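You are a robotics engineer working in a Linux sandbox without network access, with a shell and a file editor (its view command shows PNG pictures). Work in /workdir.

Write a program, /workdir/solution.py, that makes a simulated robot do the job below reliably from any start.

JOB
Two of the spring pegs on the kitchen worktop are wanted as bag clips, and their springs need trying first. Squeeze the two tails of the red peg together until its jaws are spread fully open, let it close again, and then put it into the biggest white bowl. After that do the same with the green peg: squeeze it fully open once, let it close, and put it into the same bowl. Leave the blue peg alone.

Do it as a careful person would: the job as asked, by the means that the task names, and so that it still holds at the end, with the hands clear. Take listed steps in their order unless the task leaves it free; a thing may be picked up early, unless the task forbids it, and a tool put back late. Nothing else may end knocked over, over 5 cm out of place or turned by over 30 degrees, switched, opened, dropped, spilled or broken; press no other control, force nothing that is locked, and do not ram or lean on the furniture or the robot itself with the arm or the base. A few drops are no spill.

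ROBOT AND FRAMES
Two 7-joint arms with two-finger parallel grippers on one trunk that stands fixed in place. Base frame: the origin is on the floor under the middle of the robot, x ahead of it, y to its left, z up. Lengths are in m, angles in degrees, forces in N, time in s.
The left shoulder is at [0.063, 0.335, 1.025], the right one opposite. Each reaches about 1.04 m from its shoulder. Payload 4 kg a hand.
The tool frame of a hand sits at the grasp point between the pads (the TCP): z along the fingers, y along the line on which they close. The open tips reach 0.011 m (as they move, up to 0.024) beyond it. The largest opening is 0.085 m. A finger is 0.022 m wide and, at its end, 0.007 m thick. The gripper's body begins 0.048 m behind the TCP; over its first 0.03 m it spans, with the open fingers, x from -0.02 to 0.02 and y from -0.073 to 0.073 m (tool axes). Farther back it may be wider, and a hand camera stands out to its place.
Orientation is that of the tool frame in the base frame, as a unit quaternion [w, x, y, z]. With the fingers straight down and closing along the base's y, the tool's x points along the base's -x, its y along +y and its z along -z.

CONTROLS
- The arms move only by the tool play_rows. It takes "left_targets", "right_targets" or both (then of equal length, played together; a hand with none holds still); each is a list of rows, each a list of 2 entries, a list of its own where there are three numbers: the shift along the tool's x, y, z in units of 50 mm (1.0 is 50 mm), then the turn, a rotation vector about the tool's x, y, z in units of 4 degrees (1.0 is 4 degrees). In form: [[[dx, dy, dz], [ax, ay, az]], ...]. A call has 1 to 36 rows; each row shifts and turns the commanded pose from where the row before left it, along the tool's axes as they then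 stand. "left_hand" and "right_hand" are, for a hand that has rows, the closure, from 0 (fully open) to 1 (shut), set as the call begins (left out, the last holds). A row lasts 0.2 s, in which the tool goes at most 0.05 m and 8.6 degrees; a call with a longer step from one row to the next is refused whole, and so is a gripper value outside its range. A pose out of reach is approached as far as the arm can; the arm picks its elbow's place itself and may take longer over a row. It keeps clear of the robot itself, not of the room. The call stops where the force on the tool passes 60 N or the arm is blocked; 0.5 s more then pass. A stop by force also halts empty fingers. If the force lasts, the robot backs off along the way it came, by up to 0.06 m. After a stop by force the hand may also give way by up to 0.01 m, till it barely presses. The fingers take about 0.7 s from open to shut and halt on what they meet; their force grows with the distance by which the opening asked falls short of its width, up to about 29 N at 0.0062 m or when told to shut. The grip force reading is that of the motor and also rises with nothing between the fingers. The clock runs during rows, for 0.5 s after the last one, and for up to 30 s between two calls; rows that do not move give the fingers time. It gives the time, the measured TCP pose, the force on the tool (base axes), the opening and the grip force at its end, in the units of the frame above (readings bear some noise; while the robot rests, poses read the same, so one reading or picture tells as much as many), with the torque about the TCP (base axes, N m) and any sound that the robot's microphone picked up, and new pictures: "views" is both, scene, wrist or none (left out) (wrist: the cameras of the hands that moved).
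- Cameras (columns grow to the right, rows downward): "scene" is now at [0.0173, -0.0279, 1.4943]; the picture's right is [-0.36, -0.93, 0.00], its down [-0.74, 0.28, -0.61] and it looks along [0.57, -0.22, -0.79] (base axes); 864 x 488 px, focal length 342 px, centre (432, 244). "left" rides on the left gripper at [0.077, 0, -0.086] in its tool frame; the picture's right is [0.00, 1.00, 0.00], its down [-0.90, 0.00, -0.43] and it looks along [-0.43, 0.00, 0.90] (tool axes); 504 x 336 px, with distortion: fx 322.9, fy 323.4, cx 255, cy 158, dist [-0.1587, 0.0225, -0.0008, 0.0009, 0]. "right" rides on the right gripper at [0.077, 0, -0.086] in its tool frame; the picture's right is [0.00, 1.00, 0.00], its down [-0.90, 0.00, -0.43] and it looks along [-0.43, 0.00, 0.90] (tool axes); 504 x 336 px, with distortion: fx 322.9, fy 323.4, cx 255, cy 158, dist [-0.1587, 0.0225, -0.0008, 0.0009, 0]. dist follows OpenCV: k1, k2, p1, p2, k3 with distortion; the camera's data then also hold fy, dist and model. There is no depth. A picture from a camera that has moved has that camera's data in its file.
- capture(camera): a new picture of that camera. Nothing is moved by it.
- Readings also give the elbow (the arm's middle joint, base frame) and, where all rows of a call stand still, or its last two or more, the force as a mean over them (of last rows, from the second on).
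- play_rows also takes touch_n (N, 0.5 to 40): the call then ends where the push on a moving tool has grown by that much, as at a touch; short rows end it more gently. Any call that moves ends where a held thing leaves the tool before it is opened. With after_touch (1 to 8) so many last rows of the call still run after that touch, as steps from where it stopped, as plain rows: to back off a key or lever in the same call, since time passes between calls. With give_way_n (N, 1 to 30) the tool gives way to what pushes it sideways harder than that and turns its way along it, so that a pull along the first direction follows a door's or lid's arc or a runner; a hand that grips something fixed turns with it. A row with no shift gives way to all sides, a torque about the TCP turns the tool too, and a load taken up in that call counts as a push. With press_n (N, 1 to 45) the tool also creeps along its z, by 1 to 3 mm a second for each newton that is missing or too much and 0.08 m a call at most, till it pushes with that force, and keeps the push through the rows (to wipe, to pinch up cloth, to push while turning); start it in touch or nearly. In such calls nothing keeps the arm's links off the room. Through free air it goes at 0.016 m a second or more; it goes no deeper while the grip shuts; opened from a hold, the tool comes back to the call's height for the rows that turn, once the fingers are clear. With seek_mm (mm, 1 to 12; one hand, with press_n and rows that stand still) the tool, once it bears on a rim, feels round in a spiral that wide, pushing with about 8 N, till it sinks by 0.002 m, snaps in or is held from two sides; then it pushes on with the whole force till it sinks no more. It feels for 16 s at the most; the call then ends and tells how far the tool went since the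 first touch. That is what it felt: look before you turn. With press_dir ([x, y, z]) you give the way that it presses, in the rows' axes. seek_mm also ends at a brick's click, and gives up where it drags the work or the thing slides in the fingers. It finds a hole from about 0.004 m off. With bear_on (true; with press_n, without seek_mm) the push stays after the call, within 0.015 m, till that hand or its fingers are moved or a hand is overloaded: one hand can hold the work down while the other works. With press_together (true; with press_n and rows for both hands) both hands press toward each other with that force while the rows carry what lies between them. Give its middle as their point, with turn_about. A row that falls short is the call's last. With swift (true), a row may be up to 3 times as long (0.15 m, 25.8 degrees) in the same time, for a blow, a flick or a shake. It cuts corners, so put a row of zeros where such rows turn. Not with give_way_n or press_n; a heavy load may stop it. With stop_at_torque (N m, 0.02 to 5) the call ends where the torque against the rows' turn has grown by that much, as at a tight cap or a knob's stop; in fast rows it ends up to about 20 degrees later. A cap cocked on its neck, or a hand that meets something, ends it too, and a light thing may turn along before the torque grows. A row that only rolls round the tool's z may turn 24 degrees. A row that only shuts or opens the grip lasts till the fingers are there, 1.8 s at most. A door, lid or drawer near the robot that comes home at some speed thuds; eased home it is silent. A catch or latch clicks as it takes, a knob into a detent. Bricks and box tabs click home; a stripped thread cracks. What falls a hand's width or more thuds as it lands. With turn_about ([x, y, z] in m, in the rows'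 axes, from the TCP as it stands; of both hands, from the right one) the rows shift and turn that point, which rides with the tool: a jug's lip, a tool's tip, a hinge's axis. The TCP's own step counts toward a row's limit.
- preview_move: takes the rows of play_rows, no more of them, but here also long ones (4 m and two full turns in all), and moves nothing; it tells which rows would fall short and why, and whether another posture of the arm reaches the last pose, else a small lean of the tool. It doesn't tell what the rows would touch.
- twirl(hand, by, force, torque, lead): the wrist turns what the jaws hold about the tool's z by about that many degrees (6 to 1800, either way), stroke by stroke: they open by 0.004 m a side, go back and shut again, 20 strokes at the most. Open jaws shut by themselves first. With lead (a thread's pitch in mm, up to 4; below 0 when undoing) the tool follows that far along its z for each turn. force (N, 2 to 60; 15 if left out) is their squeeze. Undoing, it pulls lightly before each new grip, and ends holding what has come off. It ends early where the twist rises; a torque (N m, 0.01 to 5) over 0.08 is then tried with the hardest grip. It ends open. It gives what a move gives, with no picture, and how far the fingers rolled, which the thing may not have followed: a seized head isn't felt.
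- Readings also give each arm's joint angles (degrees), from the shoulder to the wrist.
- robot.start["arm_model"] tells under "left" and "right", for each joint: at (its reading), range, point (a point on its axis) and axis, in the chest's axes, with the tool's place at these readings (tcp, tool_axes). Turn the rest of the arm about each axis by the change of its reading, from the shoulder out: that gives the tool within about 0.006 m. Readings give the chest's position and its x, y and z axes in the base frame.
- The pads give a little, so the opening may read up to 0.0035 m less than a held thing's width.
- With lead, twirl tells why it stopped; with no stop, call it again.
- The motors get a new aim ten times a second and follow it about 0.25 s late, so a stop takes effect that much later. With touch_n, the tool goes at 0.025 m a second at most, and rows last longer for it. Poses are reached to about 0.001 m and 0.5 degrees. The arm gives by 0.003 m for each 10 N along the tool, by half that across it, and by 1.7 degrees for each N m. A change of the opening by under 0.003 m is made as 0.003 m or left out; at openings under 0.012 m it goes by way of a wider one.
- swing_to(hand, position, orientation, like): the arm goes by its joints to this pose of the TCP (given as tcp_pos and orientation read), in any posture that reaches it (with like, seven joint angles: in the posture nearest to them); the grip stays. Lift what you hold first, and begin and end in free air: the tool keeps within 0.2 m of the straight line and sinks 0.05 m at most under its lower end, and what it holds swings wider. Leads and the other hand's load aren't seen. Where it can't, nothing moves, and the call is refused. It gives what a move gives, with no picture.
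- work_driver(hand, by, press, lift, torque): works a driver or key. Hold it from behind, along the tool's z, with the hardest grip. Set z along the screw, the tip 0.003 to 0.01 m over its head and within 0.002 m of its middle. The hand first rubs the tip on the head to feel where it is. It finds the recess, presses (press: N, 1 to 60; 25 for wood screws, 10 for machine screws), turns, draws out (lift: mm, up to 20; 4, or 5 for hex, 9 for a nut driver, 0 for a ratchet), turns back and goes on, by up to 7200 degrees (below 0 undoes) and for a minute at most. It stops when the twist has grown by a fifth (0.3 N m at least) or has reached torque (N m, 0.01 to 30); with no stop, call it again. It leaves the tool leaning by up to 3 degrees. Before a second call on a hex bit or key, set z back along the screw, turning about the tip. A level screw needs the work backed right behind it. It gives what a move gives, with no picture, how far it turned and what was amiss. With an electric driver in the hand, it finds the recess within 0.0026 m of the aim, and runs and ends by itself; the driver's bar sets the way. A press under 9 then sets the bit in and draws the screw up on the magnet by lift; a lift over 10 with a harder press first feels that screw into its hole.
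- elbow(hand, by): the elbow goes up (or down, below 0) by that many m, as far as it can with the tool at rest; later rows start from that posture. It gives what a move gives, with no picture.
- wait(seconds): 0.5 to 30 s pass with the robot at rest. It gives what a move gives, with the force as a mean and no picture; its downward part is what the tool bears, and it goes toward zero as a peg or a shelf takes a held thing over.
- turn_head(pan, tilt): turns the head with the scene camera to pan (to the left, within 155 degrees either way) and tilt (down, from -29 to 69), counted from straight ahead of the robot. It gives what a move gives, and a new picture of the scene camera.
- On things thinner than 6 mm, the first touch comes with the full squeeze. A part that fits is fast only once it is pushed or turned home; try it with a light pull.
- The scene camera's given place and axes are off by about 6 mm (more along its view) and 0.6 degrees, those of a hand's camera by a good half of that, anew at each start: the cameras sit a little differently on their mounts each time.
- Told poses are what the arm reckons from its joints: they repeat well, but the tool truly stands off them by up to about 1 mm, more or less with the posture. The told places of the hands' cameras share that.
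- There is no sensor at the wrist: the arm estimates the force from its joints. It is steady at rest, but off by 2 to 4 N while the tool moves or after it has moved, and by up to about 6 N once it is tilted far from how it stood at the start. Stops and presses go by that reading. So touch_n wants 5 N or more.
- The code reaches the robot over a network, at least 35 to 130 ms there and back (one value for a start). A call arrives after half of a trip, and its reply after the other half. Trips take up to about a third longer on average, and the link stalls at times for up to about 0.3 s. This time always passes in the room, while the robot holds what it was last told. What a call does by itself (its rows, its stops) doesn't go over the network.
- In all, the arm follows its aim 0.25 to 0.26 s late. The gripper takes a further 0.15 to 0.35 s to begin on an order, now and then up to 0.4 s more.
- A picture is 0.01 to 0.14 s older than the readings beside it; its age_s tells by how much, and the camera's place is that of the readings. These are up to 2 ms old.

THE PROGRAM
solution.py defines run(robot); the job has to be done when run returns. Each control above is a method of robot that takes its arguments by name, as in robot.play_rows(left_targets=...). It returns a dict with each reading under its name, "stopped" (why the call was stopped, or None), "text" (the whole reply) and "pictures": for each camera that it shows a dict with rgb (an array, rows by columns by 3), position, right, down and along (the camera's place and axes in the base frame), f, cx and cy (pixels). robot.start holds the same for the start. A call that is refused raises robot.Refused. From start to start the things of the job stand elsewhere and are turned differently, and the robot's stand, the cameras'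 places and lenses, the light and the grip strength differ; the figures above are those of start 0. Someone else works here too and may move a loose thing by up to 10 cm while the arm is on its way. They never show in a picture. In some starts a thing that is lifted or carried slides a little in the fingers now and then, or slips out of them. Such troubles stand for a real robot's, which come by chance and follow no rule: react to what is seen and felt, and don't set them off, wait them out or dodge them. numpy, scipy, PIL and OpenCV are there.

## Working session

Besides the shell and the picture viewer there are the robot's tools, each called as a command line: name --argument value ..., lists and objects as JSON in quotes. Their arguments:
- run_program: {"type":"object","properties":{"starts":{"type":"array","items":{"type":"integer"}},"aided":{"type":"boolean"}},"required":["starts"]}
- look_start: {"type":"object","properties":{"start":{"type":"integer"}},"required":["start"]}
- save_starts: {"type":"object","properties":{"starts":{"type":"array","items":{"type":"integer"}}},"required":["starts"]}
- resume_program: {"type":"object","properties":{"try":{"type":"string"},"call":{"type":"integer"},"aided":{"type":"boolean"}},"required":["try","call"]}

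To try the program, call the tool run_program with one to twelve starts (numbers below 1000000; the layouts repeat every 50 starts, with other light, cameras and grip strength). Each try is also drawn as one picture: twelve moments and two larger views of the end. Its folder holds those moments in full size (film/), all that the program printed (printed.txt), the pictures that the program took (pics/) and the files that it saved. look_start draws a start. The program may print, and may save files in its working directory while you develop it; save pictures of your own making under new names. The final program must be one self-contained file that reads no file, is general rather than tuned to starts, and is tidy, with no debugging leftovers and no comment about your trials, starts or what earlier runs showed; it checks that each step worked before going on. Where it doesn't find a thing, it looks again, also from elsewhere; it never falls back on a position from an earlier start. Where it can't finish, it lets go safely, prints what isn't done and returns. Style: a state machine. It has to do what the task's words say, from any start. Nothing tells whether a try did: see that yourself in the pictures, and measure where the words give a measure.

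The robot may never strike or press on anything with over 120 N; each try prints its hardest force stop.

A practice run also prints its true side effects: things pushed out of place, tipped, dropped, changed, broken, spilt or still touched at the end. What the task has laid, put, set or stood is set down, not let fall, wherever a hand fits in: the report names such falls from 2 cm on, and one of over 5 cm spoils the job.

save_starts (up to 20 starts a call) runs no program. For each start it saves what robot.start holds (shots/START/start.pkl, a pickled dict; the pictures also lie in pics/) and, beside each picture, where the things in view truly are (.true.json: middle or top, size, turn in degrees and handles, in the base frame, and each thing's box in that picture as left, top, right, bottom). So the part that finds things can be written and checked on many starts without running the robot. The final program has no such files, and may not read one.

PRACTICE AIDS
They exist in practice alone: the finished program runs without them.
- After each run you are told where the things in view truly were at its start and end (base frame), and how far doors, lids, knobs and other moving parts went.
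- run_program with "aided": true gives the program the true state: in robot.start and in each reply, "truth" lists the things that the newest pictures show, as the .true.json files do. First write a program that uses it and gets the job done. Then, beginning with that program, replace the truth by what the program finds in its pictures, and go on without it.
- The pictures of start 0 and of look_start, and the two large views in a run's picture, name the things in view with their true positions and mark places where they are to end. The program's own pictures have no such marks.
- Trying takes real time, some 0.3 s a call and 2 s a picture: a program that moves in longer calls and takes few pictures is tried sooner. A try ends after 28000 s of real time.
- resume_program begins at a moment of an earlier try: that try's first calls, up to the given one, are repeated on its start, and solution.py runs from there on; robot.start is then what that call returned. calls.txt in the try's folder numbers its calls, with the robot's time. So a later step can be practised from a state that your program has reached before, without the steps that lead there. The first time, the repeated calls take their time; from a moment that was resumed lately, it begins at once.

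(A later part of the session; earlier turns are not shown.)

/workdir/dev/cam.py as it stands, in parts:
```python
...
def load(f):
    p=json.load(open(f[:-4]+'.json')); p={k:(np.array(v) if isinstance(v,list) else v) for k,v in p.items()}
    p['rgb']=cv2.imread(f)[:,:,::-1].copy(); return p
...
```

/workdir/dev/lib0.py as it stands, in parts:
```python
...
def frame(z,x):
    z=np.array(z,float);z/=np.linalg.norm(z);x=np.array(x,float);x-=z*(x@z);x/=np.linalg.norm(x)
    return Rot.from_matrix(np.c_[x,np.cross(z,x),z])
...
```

run_program --starts '[1,4,6,15,16,19]' --aided true

```text
start 1: the program ran to its end; ended at 42 s after 19 calls; force stops 0; side effects: none; picture: runs/007_start1/film.png
truly, at the start (base frame, m): first peg lever middle [0.569, -0.056, 0.915], turned to -0.0 degrees (shut 0.0, open 24.0); clothes peg middle [0.567, -0.067, 0.915], turned -178.0 degrees; noodle bowl middle [0.651, -0.217, 0.946], turned -73.0 degrees; fifth peg lever middle [0.654, 0.082, 0.915], turned to -0.0 degrees (shut 0.0, open 24.0); clothes peg middle [0.654, 0.071, 0.915], turned -166.0 degrees; clothes peg middle [0.589, -0.036, 0.915], turned 180.0 degrees; fourth peg lever middle [0.591, -0.025, 0.915], turned to -0.0 degrees (shut 0.0, open 24.0); dipping dish middle [0.63, 0.2, 0.927], turned 180.0 degrees; dish sponge middle [0.595, 0.35, 0.925]; dipping sauce bottle lid middle [0.75, 0.2, 1.073], turned -90.0 degrees
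truly, at the end (base frame, m): first peg lever middle [0.569, -0.056, 0.915], turned to -0.0 degrees (shut 0.0, open 24.0); clothes peg middle [0.567, -0.067, 0.915], turned -178.0 degrees; noodle bowl middle [0.651, -0.217, 0.946], turned -73.0 degrees; fifth peg lever middle [0.654, 0.082, 0.915], turned to -0.0 degrees (shut 0.0, open 24.0); clothes peg middle [0.654, 0.071, 0.915], turned -166.0 degrees; dish sponge middle [0.595, 0.35, 0.925]; green scouring sponge middle [0.595, 0.53, 0.922]; mango cube middle [0.662, -0.414, 0.925], turned -171.0 degrees; mango cube middle [0.663, -0.449, 0.925], turned -176.0 degrees; mango plate middle [0.68, -0.43, 0.919], turned 171.0 degrees; mango cube middle [0.699, -0.449, 0.925], turned 180.0 degrees; mango cube middle [0.7, -0.412, 0.925], turned -169.0 degrees
truly, parts that move: first peg lever turns from 0 (shut) to 24 (open) degrees: -0 at the start, -0 to -0 on the way, -0 at the end; fifth peg lever turns from 0 (shut) to 24 (open) degrees: -0 at the start, -0 to -0 on the way, -0 at the end; fourth peg lever turns from 0 (shut) to 24 (open) degrees: -0 at the start, -0 to -0 on the way, -0 at the end; steamer switch slides from 0 (shut) to 2 (open) mm: -0 at the start, -0 to -0 on the way, -0 at the end; blender speed dial turns from 0 (shut) to 120 (open) degrees: 0 at the start, 0 to 0 on the way, 0 at the end; blender drive turns from 0 (shut) to 180 (open) degrees: -0 at the start, -0 to -0 on the way, -0 at the end

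start 4: the program ran to its end; ended at 43 s after 19 calls; force stops 0; side effects: none; picture: runs/007_start4/film.png
truly, at the start (base frame, m): first peg lever middle [0.681, 0.074, 0.915], turned to -0.0 degrees (shut 0.0, open 24.0); clothes peg middle [0.675, 0.065, 0.915], turned 154.0 degrees; noodle bowl middle [0.63, -0.152, 0.946], turned -142.0 degrees; fifth peg lever middle [0.792, 0.089, 0.915], turned to -0.0 degrees (shut 0.0, open 24.0); clothes peg middle [0.783, 0.093, 0.915], turned 77.0 degrees; dipping dish middle [0.63, 0.25, 0.927], turned -180.0 degrees; dish sponge middle [0.595, 0.4, 0.925]; clothes peg middle [0.589, 0.014, 0.915], turned -180.0 degrees; fourth peg lever middle [0.591, 0.025, 0.915], turned to -0.0 degrees (shut 0.0, open 24.0); dipping sauce bottle lid middle [0.75, 0.25, 1.073], turned -90.0 degrees; dipping sauce bottle middle [0.75, 0.25, 0.994], turned -90.0 degrees
truly, at the end (base frame, m): first peg lever middle [0.681, 0.074, 0.915], turned to -0.0 degrees (shut 0.0, open 24.0); clothes peg middle [0.675, 0.065, 0.915], turned 154.0 degrees; noodle bowl middle [0.63, -0.152, 0.946], turned -142.0 degrees; fifth peg lever middle [0.792, 0.089, 0.915], turned to -0.0 degrees (shut 0.0, open 24.0); clothes peg middle [0.783, 0.093, 0.915], turned 77.0 degrees; dish sponge middle [0.595, 0.4, 0.925]; green scouring sponge middle [0.595, 0.58, 0.922]; mango cube middle [0.663, -0.398, 0.925], turned -176.0 degrees; mango cube middle [0.662, -0.363, 0.925], turned -171.0 degrees; dipping dish middle [0.63, 0.25, 0.927], turned -180.0 degrees; mango plate middle [0.68, -0.38, 0.919], turned 171.0 degrees; mango cube middle [0.699, -0.399, 0.925], turned 180.0 degrees; mango cube middle [0.7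, -0.362, 0.925], turned -169.0 degrees
truly, parts that move: first peg lever turns from 0 (shut) to 24 (open) degrees: -0 at the start, -0 to -0 on the way, -0 at the end; fifth peg lever turns from 0 (shut) to 24 (open) degrees: -0 at the start, -0 to -0 on the way, -0 at the end; fourth peg lever turns from 0 (shut) to 24 (open) degrees: -0 at the start, -0 to -0 on the way, -0 at the end; steamer switch slides from 0 (shut) to 2 (open) mm: -0 at the start, -0 to -0 on the way, -0 at the end; blender speed dial turns from 0 (shut) to 120 (open) degrees: 0 at the start, 0 to 0 on the way, 0 at the end; blender drive turns from 0 (shut) to 180 (open) degrees: -0 at the start, -0 to -0 on the way, -0 at the end

start 6: the program ran to its end; ended at 41 s after 19 calls; force stops 0; side effects: none; picture: runs/007_start6/film.png
truly, at the start (base frame, m): first peg lever middle [0.669, -0.012, 0.915], turned to -0.0 degrees (shut 0.0, open 24.0); clothes peg middle [0.664, -0.021, 0.915], turned 162.0 degrees; noodle bowl middle [0.609, -0.155, 0.946], turned 86.0 degrees; fifth peg lever middle [0.617, 0.158, 0.915], turned to -0.0 degrees (shut 0.0, open 24.0); clothes peg middle [0.613, 0.149, 0.915], turned 165.0 degrees; clothes peg middle [0.589, 0.014, 0.915], turned 180.0 degrees; fourth peg lever middle [0.591, 0.025, 0.915], turned to -0.0 degrees (shut 0.0, open 24.0); dipping dish middle [0.63, 0.25, 0.927], turned 180.0 degrees; dipping sauce bottle lid middle [0.75, 0.25, 1.073], turned -90.0 degrees
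truly, at the end (base frame, m): first peg lever middle [0.669, -0.012, 0.915], turned to -0.0 degrees (shut 0.0, open 24.0); clothes peg middle [0.664, -0.021, 0.915], turned 162.0 degrees; noodle bowl middle [0.609, -0.155, 0.946], turned 86.0 degrees; fifth peg lever middle [0.617, 0.158, 0.915], turned to -0.0 degrees (shut 0.0, open 24.0); clothes peg middle [0.613, 0.149, 0.915], turned 165.0 degrees; dish sponge middle [0.595, 0.4, 0.925]; green scouring sponge middle [0.595, 0.58, 0.922]; mango cube middle [0.663, -0.399, 0.925], turned -176.0 degrees; mango cube middle [0.662, -0.364, 0.925], turned -171.0 degrees; dipping dish middle [0.63, 0.25, 0.927], turned 180.0 degrees; mango plate middle [0.68, -0.38, 0.919], turned 171.0 degrees; mango cube middle [0.699, -0.399, 0.925], turned 180.0 degrees; mango cube middle [0.7, -0.362, 0.925], turned -169.0 degrees
truly, parts that move: first peg lever turns from 0 (shut) to 24 (open) degrees: -0 at the start, -0 to -0 on the way, -0 at the end; fifth peg lever turns from 0 (shut) to 24 (open) degrees: -0 at the start, -0 to -0 on the way, -0 at the end; fourth peg lever turns from 0 (shut) to 24 (open) degrees: -0 at the start, -0 to -0 on the way, -0 at the end; steamer switch slides from 0 (shut) to 2 (open) mm: -0 at the start, -0 to -0 on the way, -0 at the end; blender speed dial turns from 0 (shut) to 120 (open) degrees: 0 at the start, 0 to 0 on the way, 0 at the end; blender drive turns from 0 (shut) to 180 (open) degrees: -0 at the start, -0 to -0 on the way, -0 at the end

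start 15: the program ran to its end; ended at 48 s after 19 calls; force stops 0; side effects: none; picture: runs/007_start15/film.png
truly, at the start (base frame, m): first peg lever middle [0.562, 0.022, 0.915], turned to -0.0 degrees (shut 0.0, open 24.0); clothes peg middle [0.564, 0.011, 0.915], turned -160.0 degrees; noodle bowl middle [0.611, -0.198, 0.946], turned -173.0 degrees; fifth peg lever middle [0.698, 0.158, 0.915], turned to -0.0 degrees (shut 0.0, open 24.0); clothes peg middle [0.696, 0.148, 0.915], turned 175.0 degrees; clothes peg middle [0.539, -0.036, 0.915], turned 180.0 degrees; fourth peg lever middle [0.541, -0.025, 0.915], turned to -0.0 degrees (shut 0.0, open 24.0); dipping dish middle [0.58, 0.2, 0.927], turned 180.0 degrees; dipping sauce bottle lid middle [0.7, 0.2, 1.073], turned -90.0 degrees; dish sponge middle [0.545, 0.35, 0.925]; dipping sauce bottle middle [0.7, 0.2, 0.994], turned -90.0 degrees
truly, at the end (base frame, m): first peg lever middle [0.562, 0.022, 0.915], turned to -0.0 degrees (shut 0.0, open 24.0); clothes peg middle [0.564, 0.011, 0.915], turned -160.0 degrees; noodle bowl middle [0.611, -0.198, 0.946], turned -173.0 degrees; fifth peg lever middle [0.698, 0.158, 0.915], turned to -0.0 degrees (shut 0.0, open 24.0); clothes peg middle [0.696, 0.148, 0.915], turned 175.0 degrees; dish sponge middle [0.545, 0.35, 0.925]; green scouring sponge middle [0.545, 0.53, 0.922]; mango cube middle [0.613, -0.448, 0.925], turned -176.0 degrees; mango cube middle [0.612, -0.413, 0.925], turned -171.0 degrees; mango plate middle [0.63, -0.43, 0.919], turned 171.0 degrees; mango cube middle [0.649, -0.449, 0.925], turned 180.0 degrees; mango cube middle [0.65, -0.412, 0.925], turned -169.0 degrees; dipping dish middle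 [0.58, 0.2, 0.927], turned 180.0 degrees; dipping sauce bottle lid middle [0.7, 0.2, 1.073], turned -90.0 degrees
truly, parts that move: first peg lever turns from 0 (shut) to 24 (open) degrees: -0 at the start, -0 to -0 on the way, -0 at the end; fifth peg lever turns from 0 (shut) to 24 (open) degrees: -0 at the start, -0 to -0 on the way, -0 at the end; fourth peg lever turns from 0 (shut) to 24 (open) degrees: -0 at the start, -0 to -0 on the way, -0 at the end; steamer switch slides from 0 (shut) to 2 (open) mm: -0 at the start, -0 to -0 on the way, -0 at the end; blender speed dial turns from 0 (shut) to 120 (open) degrees: 0 at the start, 0 to 0 on the way, 0 at the end; blender drive turns from 0 (shut) to 180 (open) degrees: -0 at the start, -0 to -0 on the way, -0 at the end

start 16: the program ran to its end; ended at 47 s after 19 calls; force stops 0; side effects: none; picture: runs/007_start16/film.png
truly, at the start (base frame, m): first peg lever middle [0.733, -0.034, 0.915], turned to -0.0 degrees (shut 0.0, open 24.0); clothes peg middle [0.744, -0.031, 0.915], turned -64.0 degrees; noodle bowl middle [0.589, -0.176, 0.946], turned -162.0 degrees; fifth peg lever middle [0.597, 0.014, 0.915], turned to -0.0 degrees (shut 0.0, open 24.0); clothes peg middle [0.606, 0.02, 0.915], turned -49.0 degrees; dipping dish middle [0.58, 0.2, 0.927], turned 180.0 degrees; clothes peg middle [0.539, -0.036, 0.915], turned 180.0 degrees; fourth peg lever middle [0.541, -0.025, 0.915], turned to -0.0 degrees (shut 0.0, open 24.0); dipping sauce bottle lid middle [0.7, 0.2, 1.073], turned -90.0 degrees; dish sponge middle [0.545, 0.35, 0.925]; dipping sauce bottle middle [0.7, 0.2, 0.994], turned -90.0 degrees; mango cube middle [0.612, -0.413, 0.925], turned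 -171.0 degrees
truly, at the end (base frame, m): first peg lever middle [0.733, -0.034, 0.915], turned to -0.0 degrees (shut 0.0, open 24.0); clothes peg middle [0.744, -0.031, 0.915], turned -64.0 degrees; noodle bowl middle [0.589, -0.176, 0.946], turned -162.0 degrees; fifth peg lever middle [0.597, 0.014, 0.915], turned to -0.0 degrees (shut 0.0, open 24.0); clothes peg middle [0.606, 0.02, 0.915], turned -49.0 degrees; dish sponge middle [0.545, 0.35, 0.925]; green scouring sponge middle [0.545, 0.53, 0.922]; mango cube middle [0.612, -0.413, 0.925], turned -171.0 degrees; mango cube middle [0.613, -0.448, 0.925], turned -176.0 degrees; mango plate middle [0.63, -0.43, 0.919], turned 171.0 degrees; mango cube middle [0.649, -0.449, 0.925], turned 180.0 degrees; mango cube middle [0.65, -0.412, 0.925], turned -169.0 degrees; dipping dish middle [0.58, 0.2, 0.927], turned 180.0 degrees; dipping sauce bottle lid middle [0.7, 0.2, 1.073], turned -90.0 degrees
truly, parts that move: first peg lever turns from 0 (shut) to 24 (open) degrees: -0 at the start, -0 to -0 on the way, -0 at the end; fifth peg lever turns from 0 (shut) to 24 (open) degrees: -0 at the start, -0 to -0 on the way, -0 at the end; fourth peg lever turns from 0 (shut) to 24 (open) degrees: -0 at the start, -0 to -0 on the way, -0 at the end; steamer switch slides from 0 (shut) to 2 (open) mm: -0 at the start, -0 to -0 on the way, -0 at the end; blender speed dial turns from 0 (shut) to 120 (open) degrees: 0 at the start, 0 to 0 on the way, 0 at the end; blender drive turns from 0 (shut) to 180 (open) degrees: -0 at the start, -0 to -0 on the way, -0 at the end

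start 19: the program ran to its end; ended at 43 s after 19 calls; force stops 0; side effects: none; picture: runs/007_start19/film.png
truly, at the start (base frame, m): first peg lever middle [0.637, 0.029, 0.915], turned to -0.0 degrees (shut 0.0, open 24.0); clothes peg middle [0.637, 0.039, 0.915], turned 9.0 degrees; noodle bowl middle [0.627, -0.094, 0.946], turned -94.0 degrees; fifth peg lever middle [0.774, 0.2, 0.915], turned to -0.0 degrees (shut 0.0, open 24.0); clothes peg middle [0.768, 0.191, 0.915], turned 158.0 degrees; clothes peg middle [0.539, 0.014, 0.915], turned 180.0 degrees; fourth peg lever middle [0.541, 0.025, 0.915], turned to -0.0 degrees (shut 0.0, open 24.0); dipping dish middle [0.58, 0.25, 0.927], turned 180.0 degrees; dipping sauce bottle lid middle [0.7, 0.25, 1.073], turned -90.0 degrees; mango cube middle [0.612, -0.363, 0.925], turned -171.0 degrees; dish sponge middle [0.545, 0.4, 0.925]; mango cube middle [0.613, -0.398, 0.925], turned -176.0 degrees; mango cube middle [0.65, -0.362, 0.925], turned -169.0 degrees; mango plate middle [0.63, -0.38, 0.919], turned 171.0 degrees
truly, at the end (base frame, m): first peg lever middle [0.637, 0.029, 0.915], turned to -0.0 degrees (shut 0.0, open 24.0); clothes peg middle [0.637, 0.039, 0.915], turned 9.0 degrees; noodle bowl middle [0.627, -0.094, 0.946], turned -94.0 degrees; fifth peg lever middle [0.774, 0.2, 0.915], turned to -0.0 degrees (shut 0.0, open 24.0); clothes peg middle [0.768, 0.191, 0.915], turned 158.0 degrees; dish sponge middle [0.545, 0.4, 0.925]; green scouring sponge middle [0.545, 0.58, 0.922]; mango cube middle [0.613, -0.398, 0.925], turned -176.0 degrees; mango cube middle [0.612, -0.363, 0.925], turned -171.0 degrees; mango plate middle [0.63, -0.38, 0.919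], turned 171.0 degrees; mango cube middle [0.649, -0.399, 0.925], turned 180.0 degrees; dipping dish middle [0.58, 0.25, 0.927], turned 180.0 degrees; mango cube middle [0.65, -0.362, 0.925], turned -169.0 degrees; dipping sauce bottle lid middle [0.7, 0.25, 1.073], turned -90.0 degrees; dipping sauce bottle middle [0.7, 0.25, 0.994], turned -90.0 degrees
truly, parts that move: first peg lever turns from 0 (shut) to 24 (open) degrees: -0 at the start, -0 to -0 on the way, -0 at the end; fifth peg lever turns from 0 (shut) to 24 (open) degrees: -0 at the start, -0 to -0 on the way, -0 at the end; fourth peg lever turns from 0 (shut) to 24 (open) degrees: -0 at the start, -0 to -0 on the way, -0 at the end; steamer switch slides from 0 (shut) to 2 (open) mm: -0 at the start, -0 to -0 on the way, -0 at the end; blender speed dial turns from 0 (shut) to 120 (open) degrees: 0 at the start, 0 to 0 on the way, 0 at the end; blender drive turns from 0 (shut) to 180 (open) degrees: -0 at the start, -0 to -0 on the way, -0 at the end
```

View /workdir/dev/a.png

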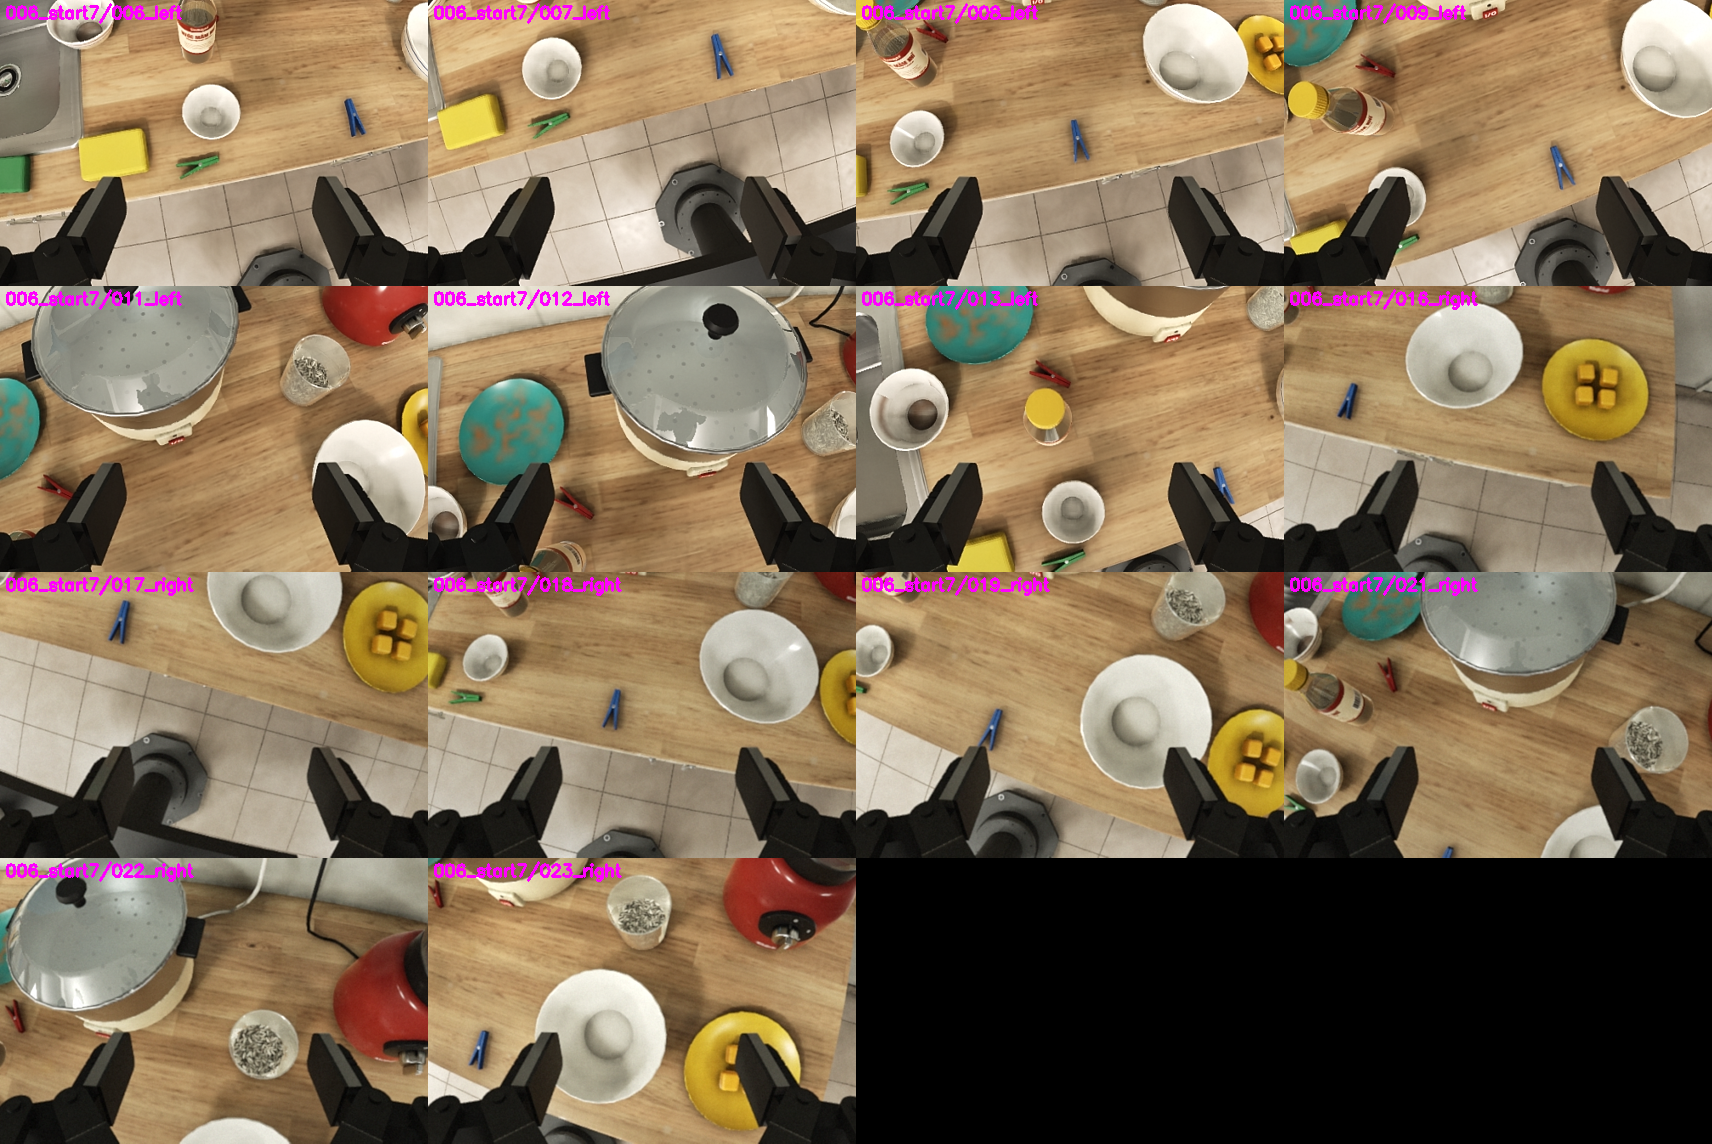

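```bash
cd /workdir; mkdir -p src; cat > src/a_base.py <<'EOF'
"""Try the springs of the red and the green peg, then put both into the biggest white bowl.

The hand cameras survey the worktop. The pegs and the bowl are fitted with shape models, and
everything else becomes a height map by carving away the space through which bare worktop is
seen. Grasps and paths are chosen against that map. A state machine (class Job) does the steps
and checks each of them before it goes on.

A pose is an array (x, y, z, lean_x, lean_y, spin): the place of the TCP, the lean of the
fingers from straight down toward the base's x and y, and the heading of the tool's x (degrees).
"""
import itertools
from dataclasses import dataclass

import cv2
import numpy as np
from scipy import ndimage, optimize
from scipy.spatial import cKDTree
from scipy.spatial.transform import Rotation

WORKTOP_Z = 0.91
UP = np.array([0.0, 0.0, 1.0])
SIDE = {"left": 1, "right": -1}

# A peg lies on its side. Its own x runs from the pivot toward the tails.
PEG_HEIGHT = 0.011
PEG_OUTLINE = np.array([
    (-0.0275, 0.0040), (0.002, 0.0060), (0.0345, 0.0109), (0.0345, 0.0087), (0.002, 0.0),
    (0.0345, -0.0087), (0.0345, -0.0109), (0.002, -0.0060), (-0.0275, -0.0040)])

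# The gripper.
FULL_OPENING = 0.085
PAD_HALF_WIDTH = 0.011
PAD_THICKNESS = 0.007
WRIST_BEHIND_TCP = 0.3095


# ---------------------------------------------------------------------------------- geometry

def heading(degrees):
    return np.array([np.cos(np.radians(degrees)), np.sin(np.radians(degrees)), 0.0])


def wrap(degrees):
    return (degrees + 180.0) % 360.0 - 180.0


def lean_rotation(lean):
    lean = np.radians(lean)
    return Rotation.from_rotvec(np.stack([lean[..., 1], -lean[..., 0], 0 * lean[..., 0]], -1))


def attitude(pose):
    """The tool's rotation at a pose, or at each of an array of poses."""
    pose = np.asarray(pose, float)
    turns = np.stack([np.full_like(pose[..., 5], 180.0), pose[..., 5]], -1)
    return lean_rotation(pose[..., 3:5]) * Rotation.from_euler("xz", turns, degrees=True)


def to_pose(position, rotation):
    fingers = rotation.apply([0, 0, 1])
    angle = np.degrees(np.arccos(np.clip(-fingers[..., 2:], -1, 1)))
    lean = angle * fingers[..., :2] / (np.linalg.norm(fingers[..., :2], axis=-1, keepdims=True) + 1e-12)
    x_axis = lean_rotation(lean).inv().apply(rotation.apply([1, 0, 0]))
    spin = np.degrees(np.arctan2(x_axis[..., 1:2], x_axis[..., :1]))
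    return np.concatenate([position, lean, spin], -1)


def measured_pose(reply, hand):
    w, x, y, z = reply[hand + "_orientation"]
    return to_pose(np.array(reply[hand + "_tcp_pos"], float), Rotation.from_quat([x, y, z, w]))


def tip_reach(opening):
    """How far the fingertips stand beyond the TCP; they swing forward as they close."""
    return np.sqrt(0.0575 ** 2 - (opening / 2 - 0.0057) ** 2) - 0.033


def hand_balls(opening):
    """The hand and wrist as balls (x, y, z, radius) in the tool's frame."""
    tip, half = tip_reach(opening), opening / 2
    balls = []
    for side in (-1, 1):
        for x in (-0.0075, 0.0, 0.0075):
            balls += [(x, side * (half + 0.0035), tip - back, 0.004) for back in (0.0035, 0.012, 0.022, 0.032)]
            balls += [(0.8 * x, side * (half + 0.0095), tip - back, 0.005) for back in (0.011, 0.021, 0.031)]
        for x in (-0.008, 0.008):
            balls += [(x, side * (half + 0.010), tip - 0.045, 0.012), (x, side * (half / 2 + 0.015), -0.045, 0.012)]
        for part in np.linspace(0, 1, 4):
            balls.append((0, side * ((half + 0.022) * (1 - part) + 0.054 * part),
                          (tip - 0.048) * (1 - part) - 0.066 * part, 0.013))
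        balls.append((0, side * 0.022, -0.075, 0.024))
    balls += [(0, 0, z, 0.040) for z in (-0.115, -0.14, -0.17, -0.20, -0.23)]
    balls += [(0, 0, -0.27, 0.055), (0, 0, -WRIST_BEHIND_TCP, 0.062)]
    balls += [(0.078, 0, -0.097, 0.022), (0.05, 0, -0.11, 0.012)]
    balls += [(0.056, y, -0.149, 0.022) for y in (-0.03, 0.0, 0.03)]
    return np.array(balls)

EOF
cat > src/b_view.py <<'EOF'

# ------------------------------------------------------------------------------------ vision

def sample(image, pixels, outside=0.0):
    """Bilinear values of an image at an array of (column, row)."""
    where = np.moveaxis(pixels[..., ::-1], -1, 0)
    return ndimage.map_coordinates(image, where, order=1, cval=outside)


class View:
    """A picture of a hand camera with its geometry and its colours sorted out."""

    def __init__(self, reply, hand, mount_error=(0, 0, 0)):
        picture = reply["pictures"][hand]
        pose = measured_pose(reply, hand)
        self.rgb = np.asarray(picture["rgb"])
        self.tcp, self.tool = pose[:3], attitude(pose)
        self.opening = reply[hand + "_width"]
        self.position = np.array(picture["position"]) + self.tool.apply(mount_error)
        self.axes = np.array([picture["right"], picture["down"], picture["along"]], float)
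        self.focal = np.array([picture["f"], picture.get("fy", picture["f"])])
        self.centre = np.array([picture["cx"], picture["cy"]])
        self.distortion = np.array(picture.get("dist", np.zeros(5)), float)
        self.shape = self.rgb.shape[:2]

    def project(self, points):
        """Pixels of base-frame points; points far out of view land outside the picture."""
        local = (points - self.position) @ self.axes.T
        depth = np.maximum(local[..., 2], 1e-3)
        x, y = np.clip(local[..., 0] / depth, -1.3, 1.3), np.clip(local[..., 1] / depth, -1.0, 1.0)
        k1, k2, p1, p2, k3 = self.distortion
        r2 = x * x + y * y
        scale = 1 + r2 * (k1 + r2 * (k2 + r2 * k3))
        bent = np.stack([x * scale + 2 * p1 * x * y + p2 * (r2 + 2 * x * x),
                         y * scale + 2 * p2 * x * y + p1 * (r2 + 2 * y * y)], -1)
        return bent * self.focal + self.centre

    def on_level(self, pixels, z):
        """Where the rays through these pixels meet the level z."""
        flat = ((np.asarray(pixels, float) - self.centre) / self.focal).reshape(-1, 1, 2)
        flat = cv2.undistortPointsIter(flat, np.eye(3), self.distortion, None, None,
                                       (cv2.TERM_CRITERIA_COUNT, 15, 0))[:, 0]
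        rays = np.c_[flat, np.ones(len(flat))] @ self.axes
        points = self.position + rays * ((z - self.position[2]) / np.minimum(rays[:, 2:], -0.05))
        return points.reshape(np.shape(pixels)[:-1] + (3,))

    def from_tool(self, points):
        return self.tcp + self.tool.apply(points)


def mount_error(views):
    """The shift of a hand camera on its mount (tool axes), from the outline of the open pads."""
    view = views[0]
    light = np.mean([np.log(v.rgb.mean(2) + 20.0) for v in views], 0)
    half, tip = view.opening / 2, tip_reach(view.opening)
    rim, steps = PAD_HALF_WIDTH, np.linspace(0.1, 0.9, 14)[:, None]
    edges = []
    for side in (-1, 1):
        corners = np.array([(-rim, half, tip - 0.03), (-rim, half, tip), (rim, half, tip),
                            (rim, half + PAD_THICKNESS, tip)]) * (1, side, 1)
        for a, b in zip(corners, corners[1:]):
            edges.append(view.from_tool((a + steps * (b - a))[::side]))
    edges = np.array(edges)

    def contrast(shift, blur):
        pixels = view.project(edges - view.tool.apply(shift)[..., None, None, :])
        along = pixels[..., -1:, :] - pixels[..., :1, :]
        outward = along[..., ::-1] * (-1, 1) / np.linalg.norm(along, axis=-1, keepdims=True)
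        return (sample(light, pixels + blur * outward) - sample(light, pixels - blur * outward)).mean((-1, -2))

    best = np.zeros(3)
    for span, blur in ((0.012, 3.0), (0.003, 1.5), (0.001, 1.0)):
        shifts = best + np.array(list(itertools.product(np.linspace(-span, span, 13), repeat=3)))
        best = shifts[np.argmax(-contrast(shifts, blur))]
    return best
EOF
cat > dev/common.py <<'EOF'
import glob,pickle,sys,time
for f in sorted(glob.glob('/workdir/src/*.py')): exec(compile(open(f).read(),f,'exec'))
sys.path.insert(0,'/workdir/dev')
import study
SURV={int(f.split('start')[1].split('/')[0]):f for f in sorted(glob.glob('/workdir/runs/*/survey.pkl'))}
def load_survey(i,cal=True):
    tr,log=pickle.load(open(SURV[i],'rb')); views=[];errs={}
    for h in SIDE:
        L=[o for k,o in log if k==h]
        e=mount_error([View(o,h) for o in L]) if cal else np.zeros(3); errs[h]=e
        views+=[View(o,h,e) for o in L]
    return views,errs,log
EOF
cat > dev/t2.py <<'EOF'
exec(open('/workdir/dev/common.py').read())
ims=[]
for i in SURV:
    views,errs,log=load_survey(i); print(i,{h:np.round(e*1000,1).tolist() for h,e in errs.items()})
    for v in (views[2],views[9]):
        im=cv2.resize((255*(v.rgb/255.)**.6).astype(np.uint8)[:,:,::-1],None,fx=3,fy=3)
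        half,tip=v.opening/2,tip_reach(v.opening)
        for s in(-1,1):
            c=np.array([(-.011,half,tip-.03),(-.011,half,tip),(.011,half,tip),(.011,half+.007,tip),(.011,half+.007,tip-.0375),(.011,half,tip-.0375),(.011,half,tip)])*(1,s,1)
            cv2.polylines(im,[np.int32((v.project(v.from_tool(c))*3+1)*16)],False,(0,255,0),1,cv2.LINE_AA,4)
        ims.append(np.hstack([im[580:900,280:500],im[580:900,1050:1270]]))
cv2.imwrite('/workdir/dev/a.png',np.vstack([np.hstack(ims[k:k+4]) for k in(0,4,8)]))
EOF
python3 dev/t2.py
```

```text
5 {'left': [4.2, 0.3, -3.8], 'right': [-3.5, 1.5, 4.7]}
7 {'left': [-1.3, -0.3, 1.0], 'right': [4.7, -1.8, -6.7]}
1 {'left': [0.2, -0.5, 5.0], 'right': [3.8, -3.5, -5.8]}
15 {'left': [-0.8, 2.8, 2.5], 'right': [-0.7, -0.7, 4.2]}
16 {'left': [1.2, 0.3, 0.5], 'right': [2.2, 2.7, -0.5]}
19 {'left': [0.2, 0.8, 1.5], 'right': [2.0, 1.3, -4.8]}
4 {'left': [1.5, -2.8, 3.0], 'right': [-1.5, -1.2, 3.2]}
6 {'left': [-5.0, 1.2, 4.3], 'right': [-2.8, -1.3, 5.0]}
```

View /workdir/dev/a.png

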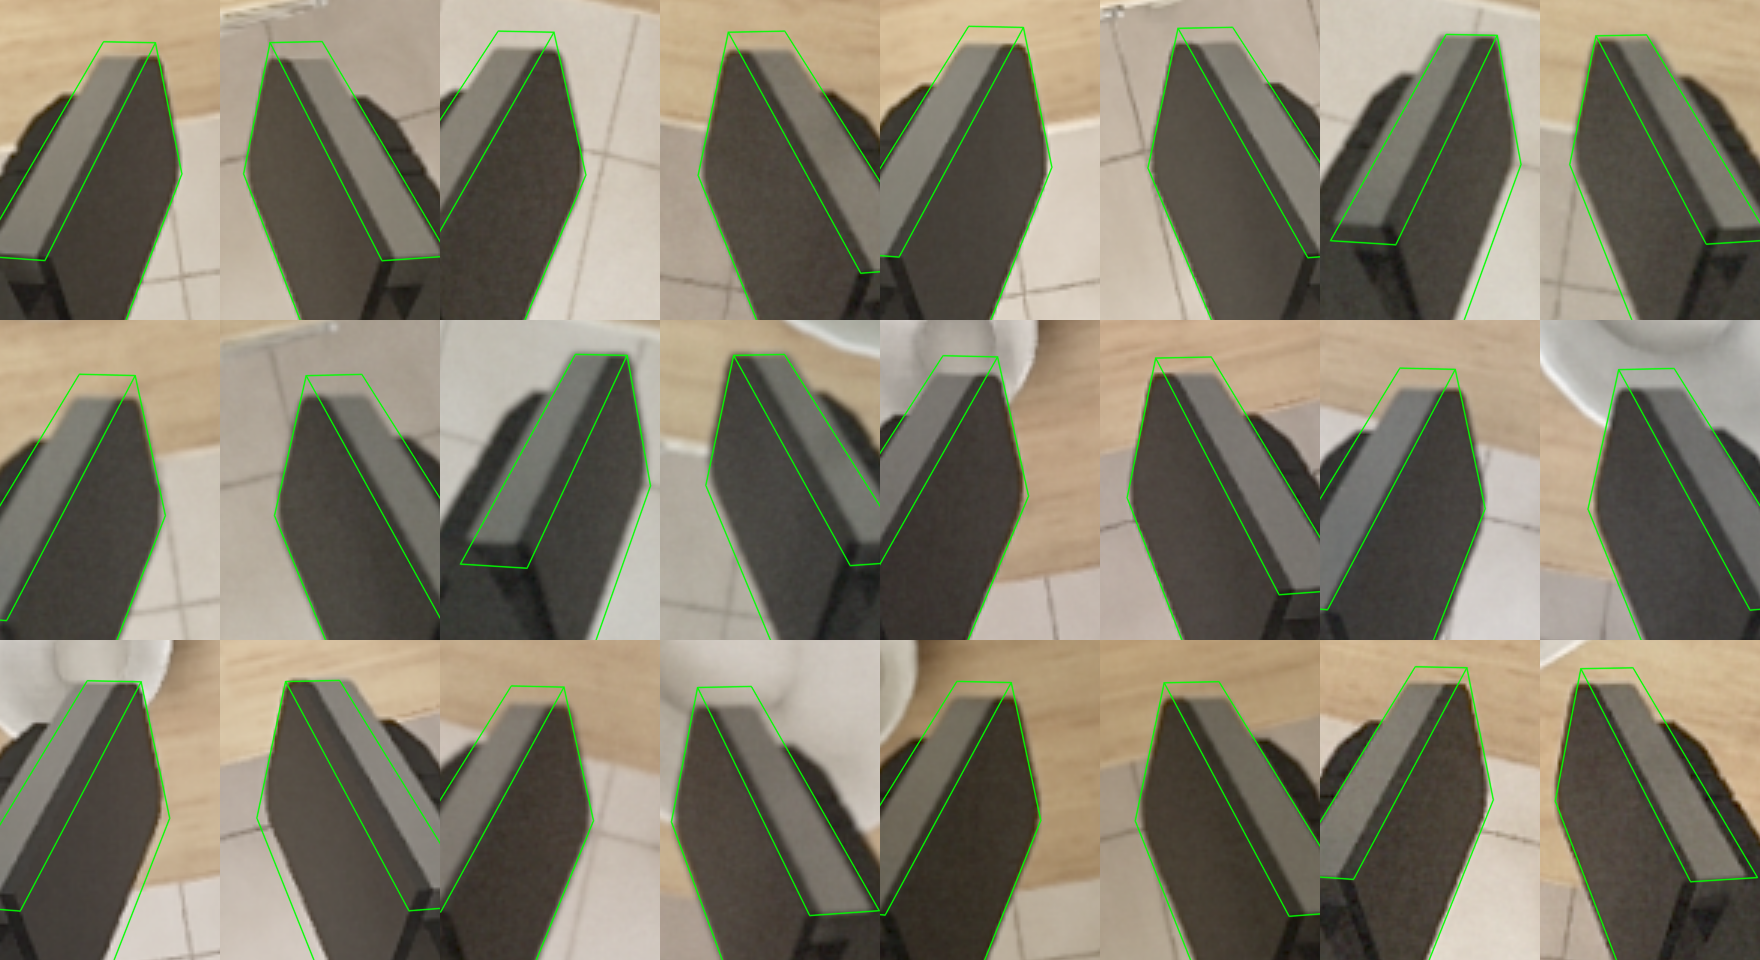

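```bash
cd /workdir; cat > dev/t3.py <<'EOF'
exec(open('/workdir/dev/common.py').read())
ims=[]
for i,k in ((7,4),(7,3),(6,11),(16,12),(15,4),(19,10)):
    tr,log=pickle.load(open(SURV[i],'rb')); h,o=log[1+k]; v=View(o,h)
    L=np.log(cv2.GaussianBlur(v.rgb.astype(np.float32),(0,0),1.0)+8)
    s=L[...,0]-L[...,2];t=(L[...,0]+L[...,2])/2-L[...,1];l=L.mean(2)
    m=(s>.3)&(s<1.1)&(abs(t+.05)<.12)&(l>4)
    s0,t0,l0=[np.median(a[m]) for a in(s,t,l)];print(i,k,s0,t0,l0,np.polyfit(l[m],s[m],1))
    cm=lambda a:cv2.applyColorMap(np.uint8(np.clip(a*127+128,0,255)),cv2.COLORMAP_JET)
    ims.append(np.vstack([v.rgb[:,:,::-1],cm((s-s0+.25*(l-l0))/.4),cm((t-t0)/.15)]))
cv2.imwrite('/workdir/dev/a.png',cv2.resize(np.hstack(ims[:5]),None,fx=.75,fy=.75,interpolation=cv2.INTER_AREA))
EOF
python3 dev/t3.py
```

```text
7 4 0.5976038 -0.065537214 4.865519 [-0.27521486  1.92640548]
7 3 0.5710106 -0.069775105 4.9758587 [-0.24907258  1.80112   ]
6 11 0.5402024 -0.032285452 4.6701226 [-0.1624951   1.29274953]
16 12 0.5998452 -0.041762352 4.747995 [-0.13018437  1.20724822]
15 4 0.5598502 -0.028584003 4.66291 [-0.18905836  1.43482998]
19 10 0.6278243 -0.058783054 4.6572433 [-0.33852988  2.19097739]
```

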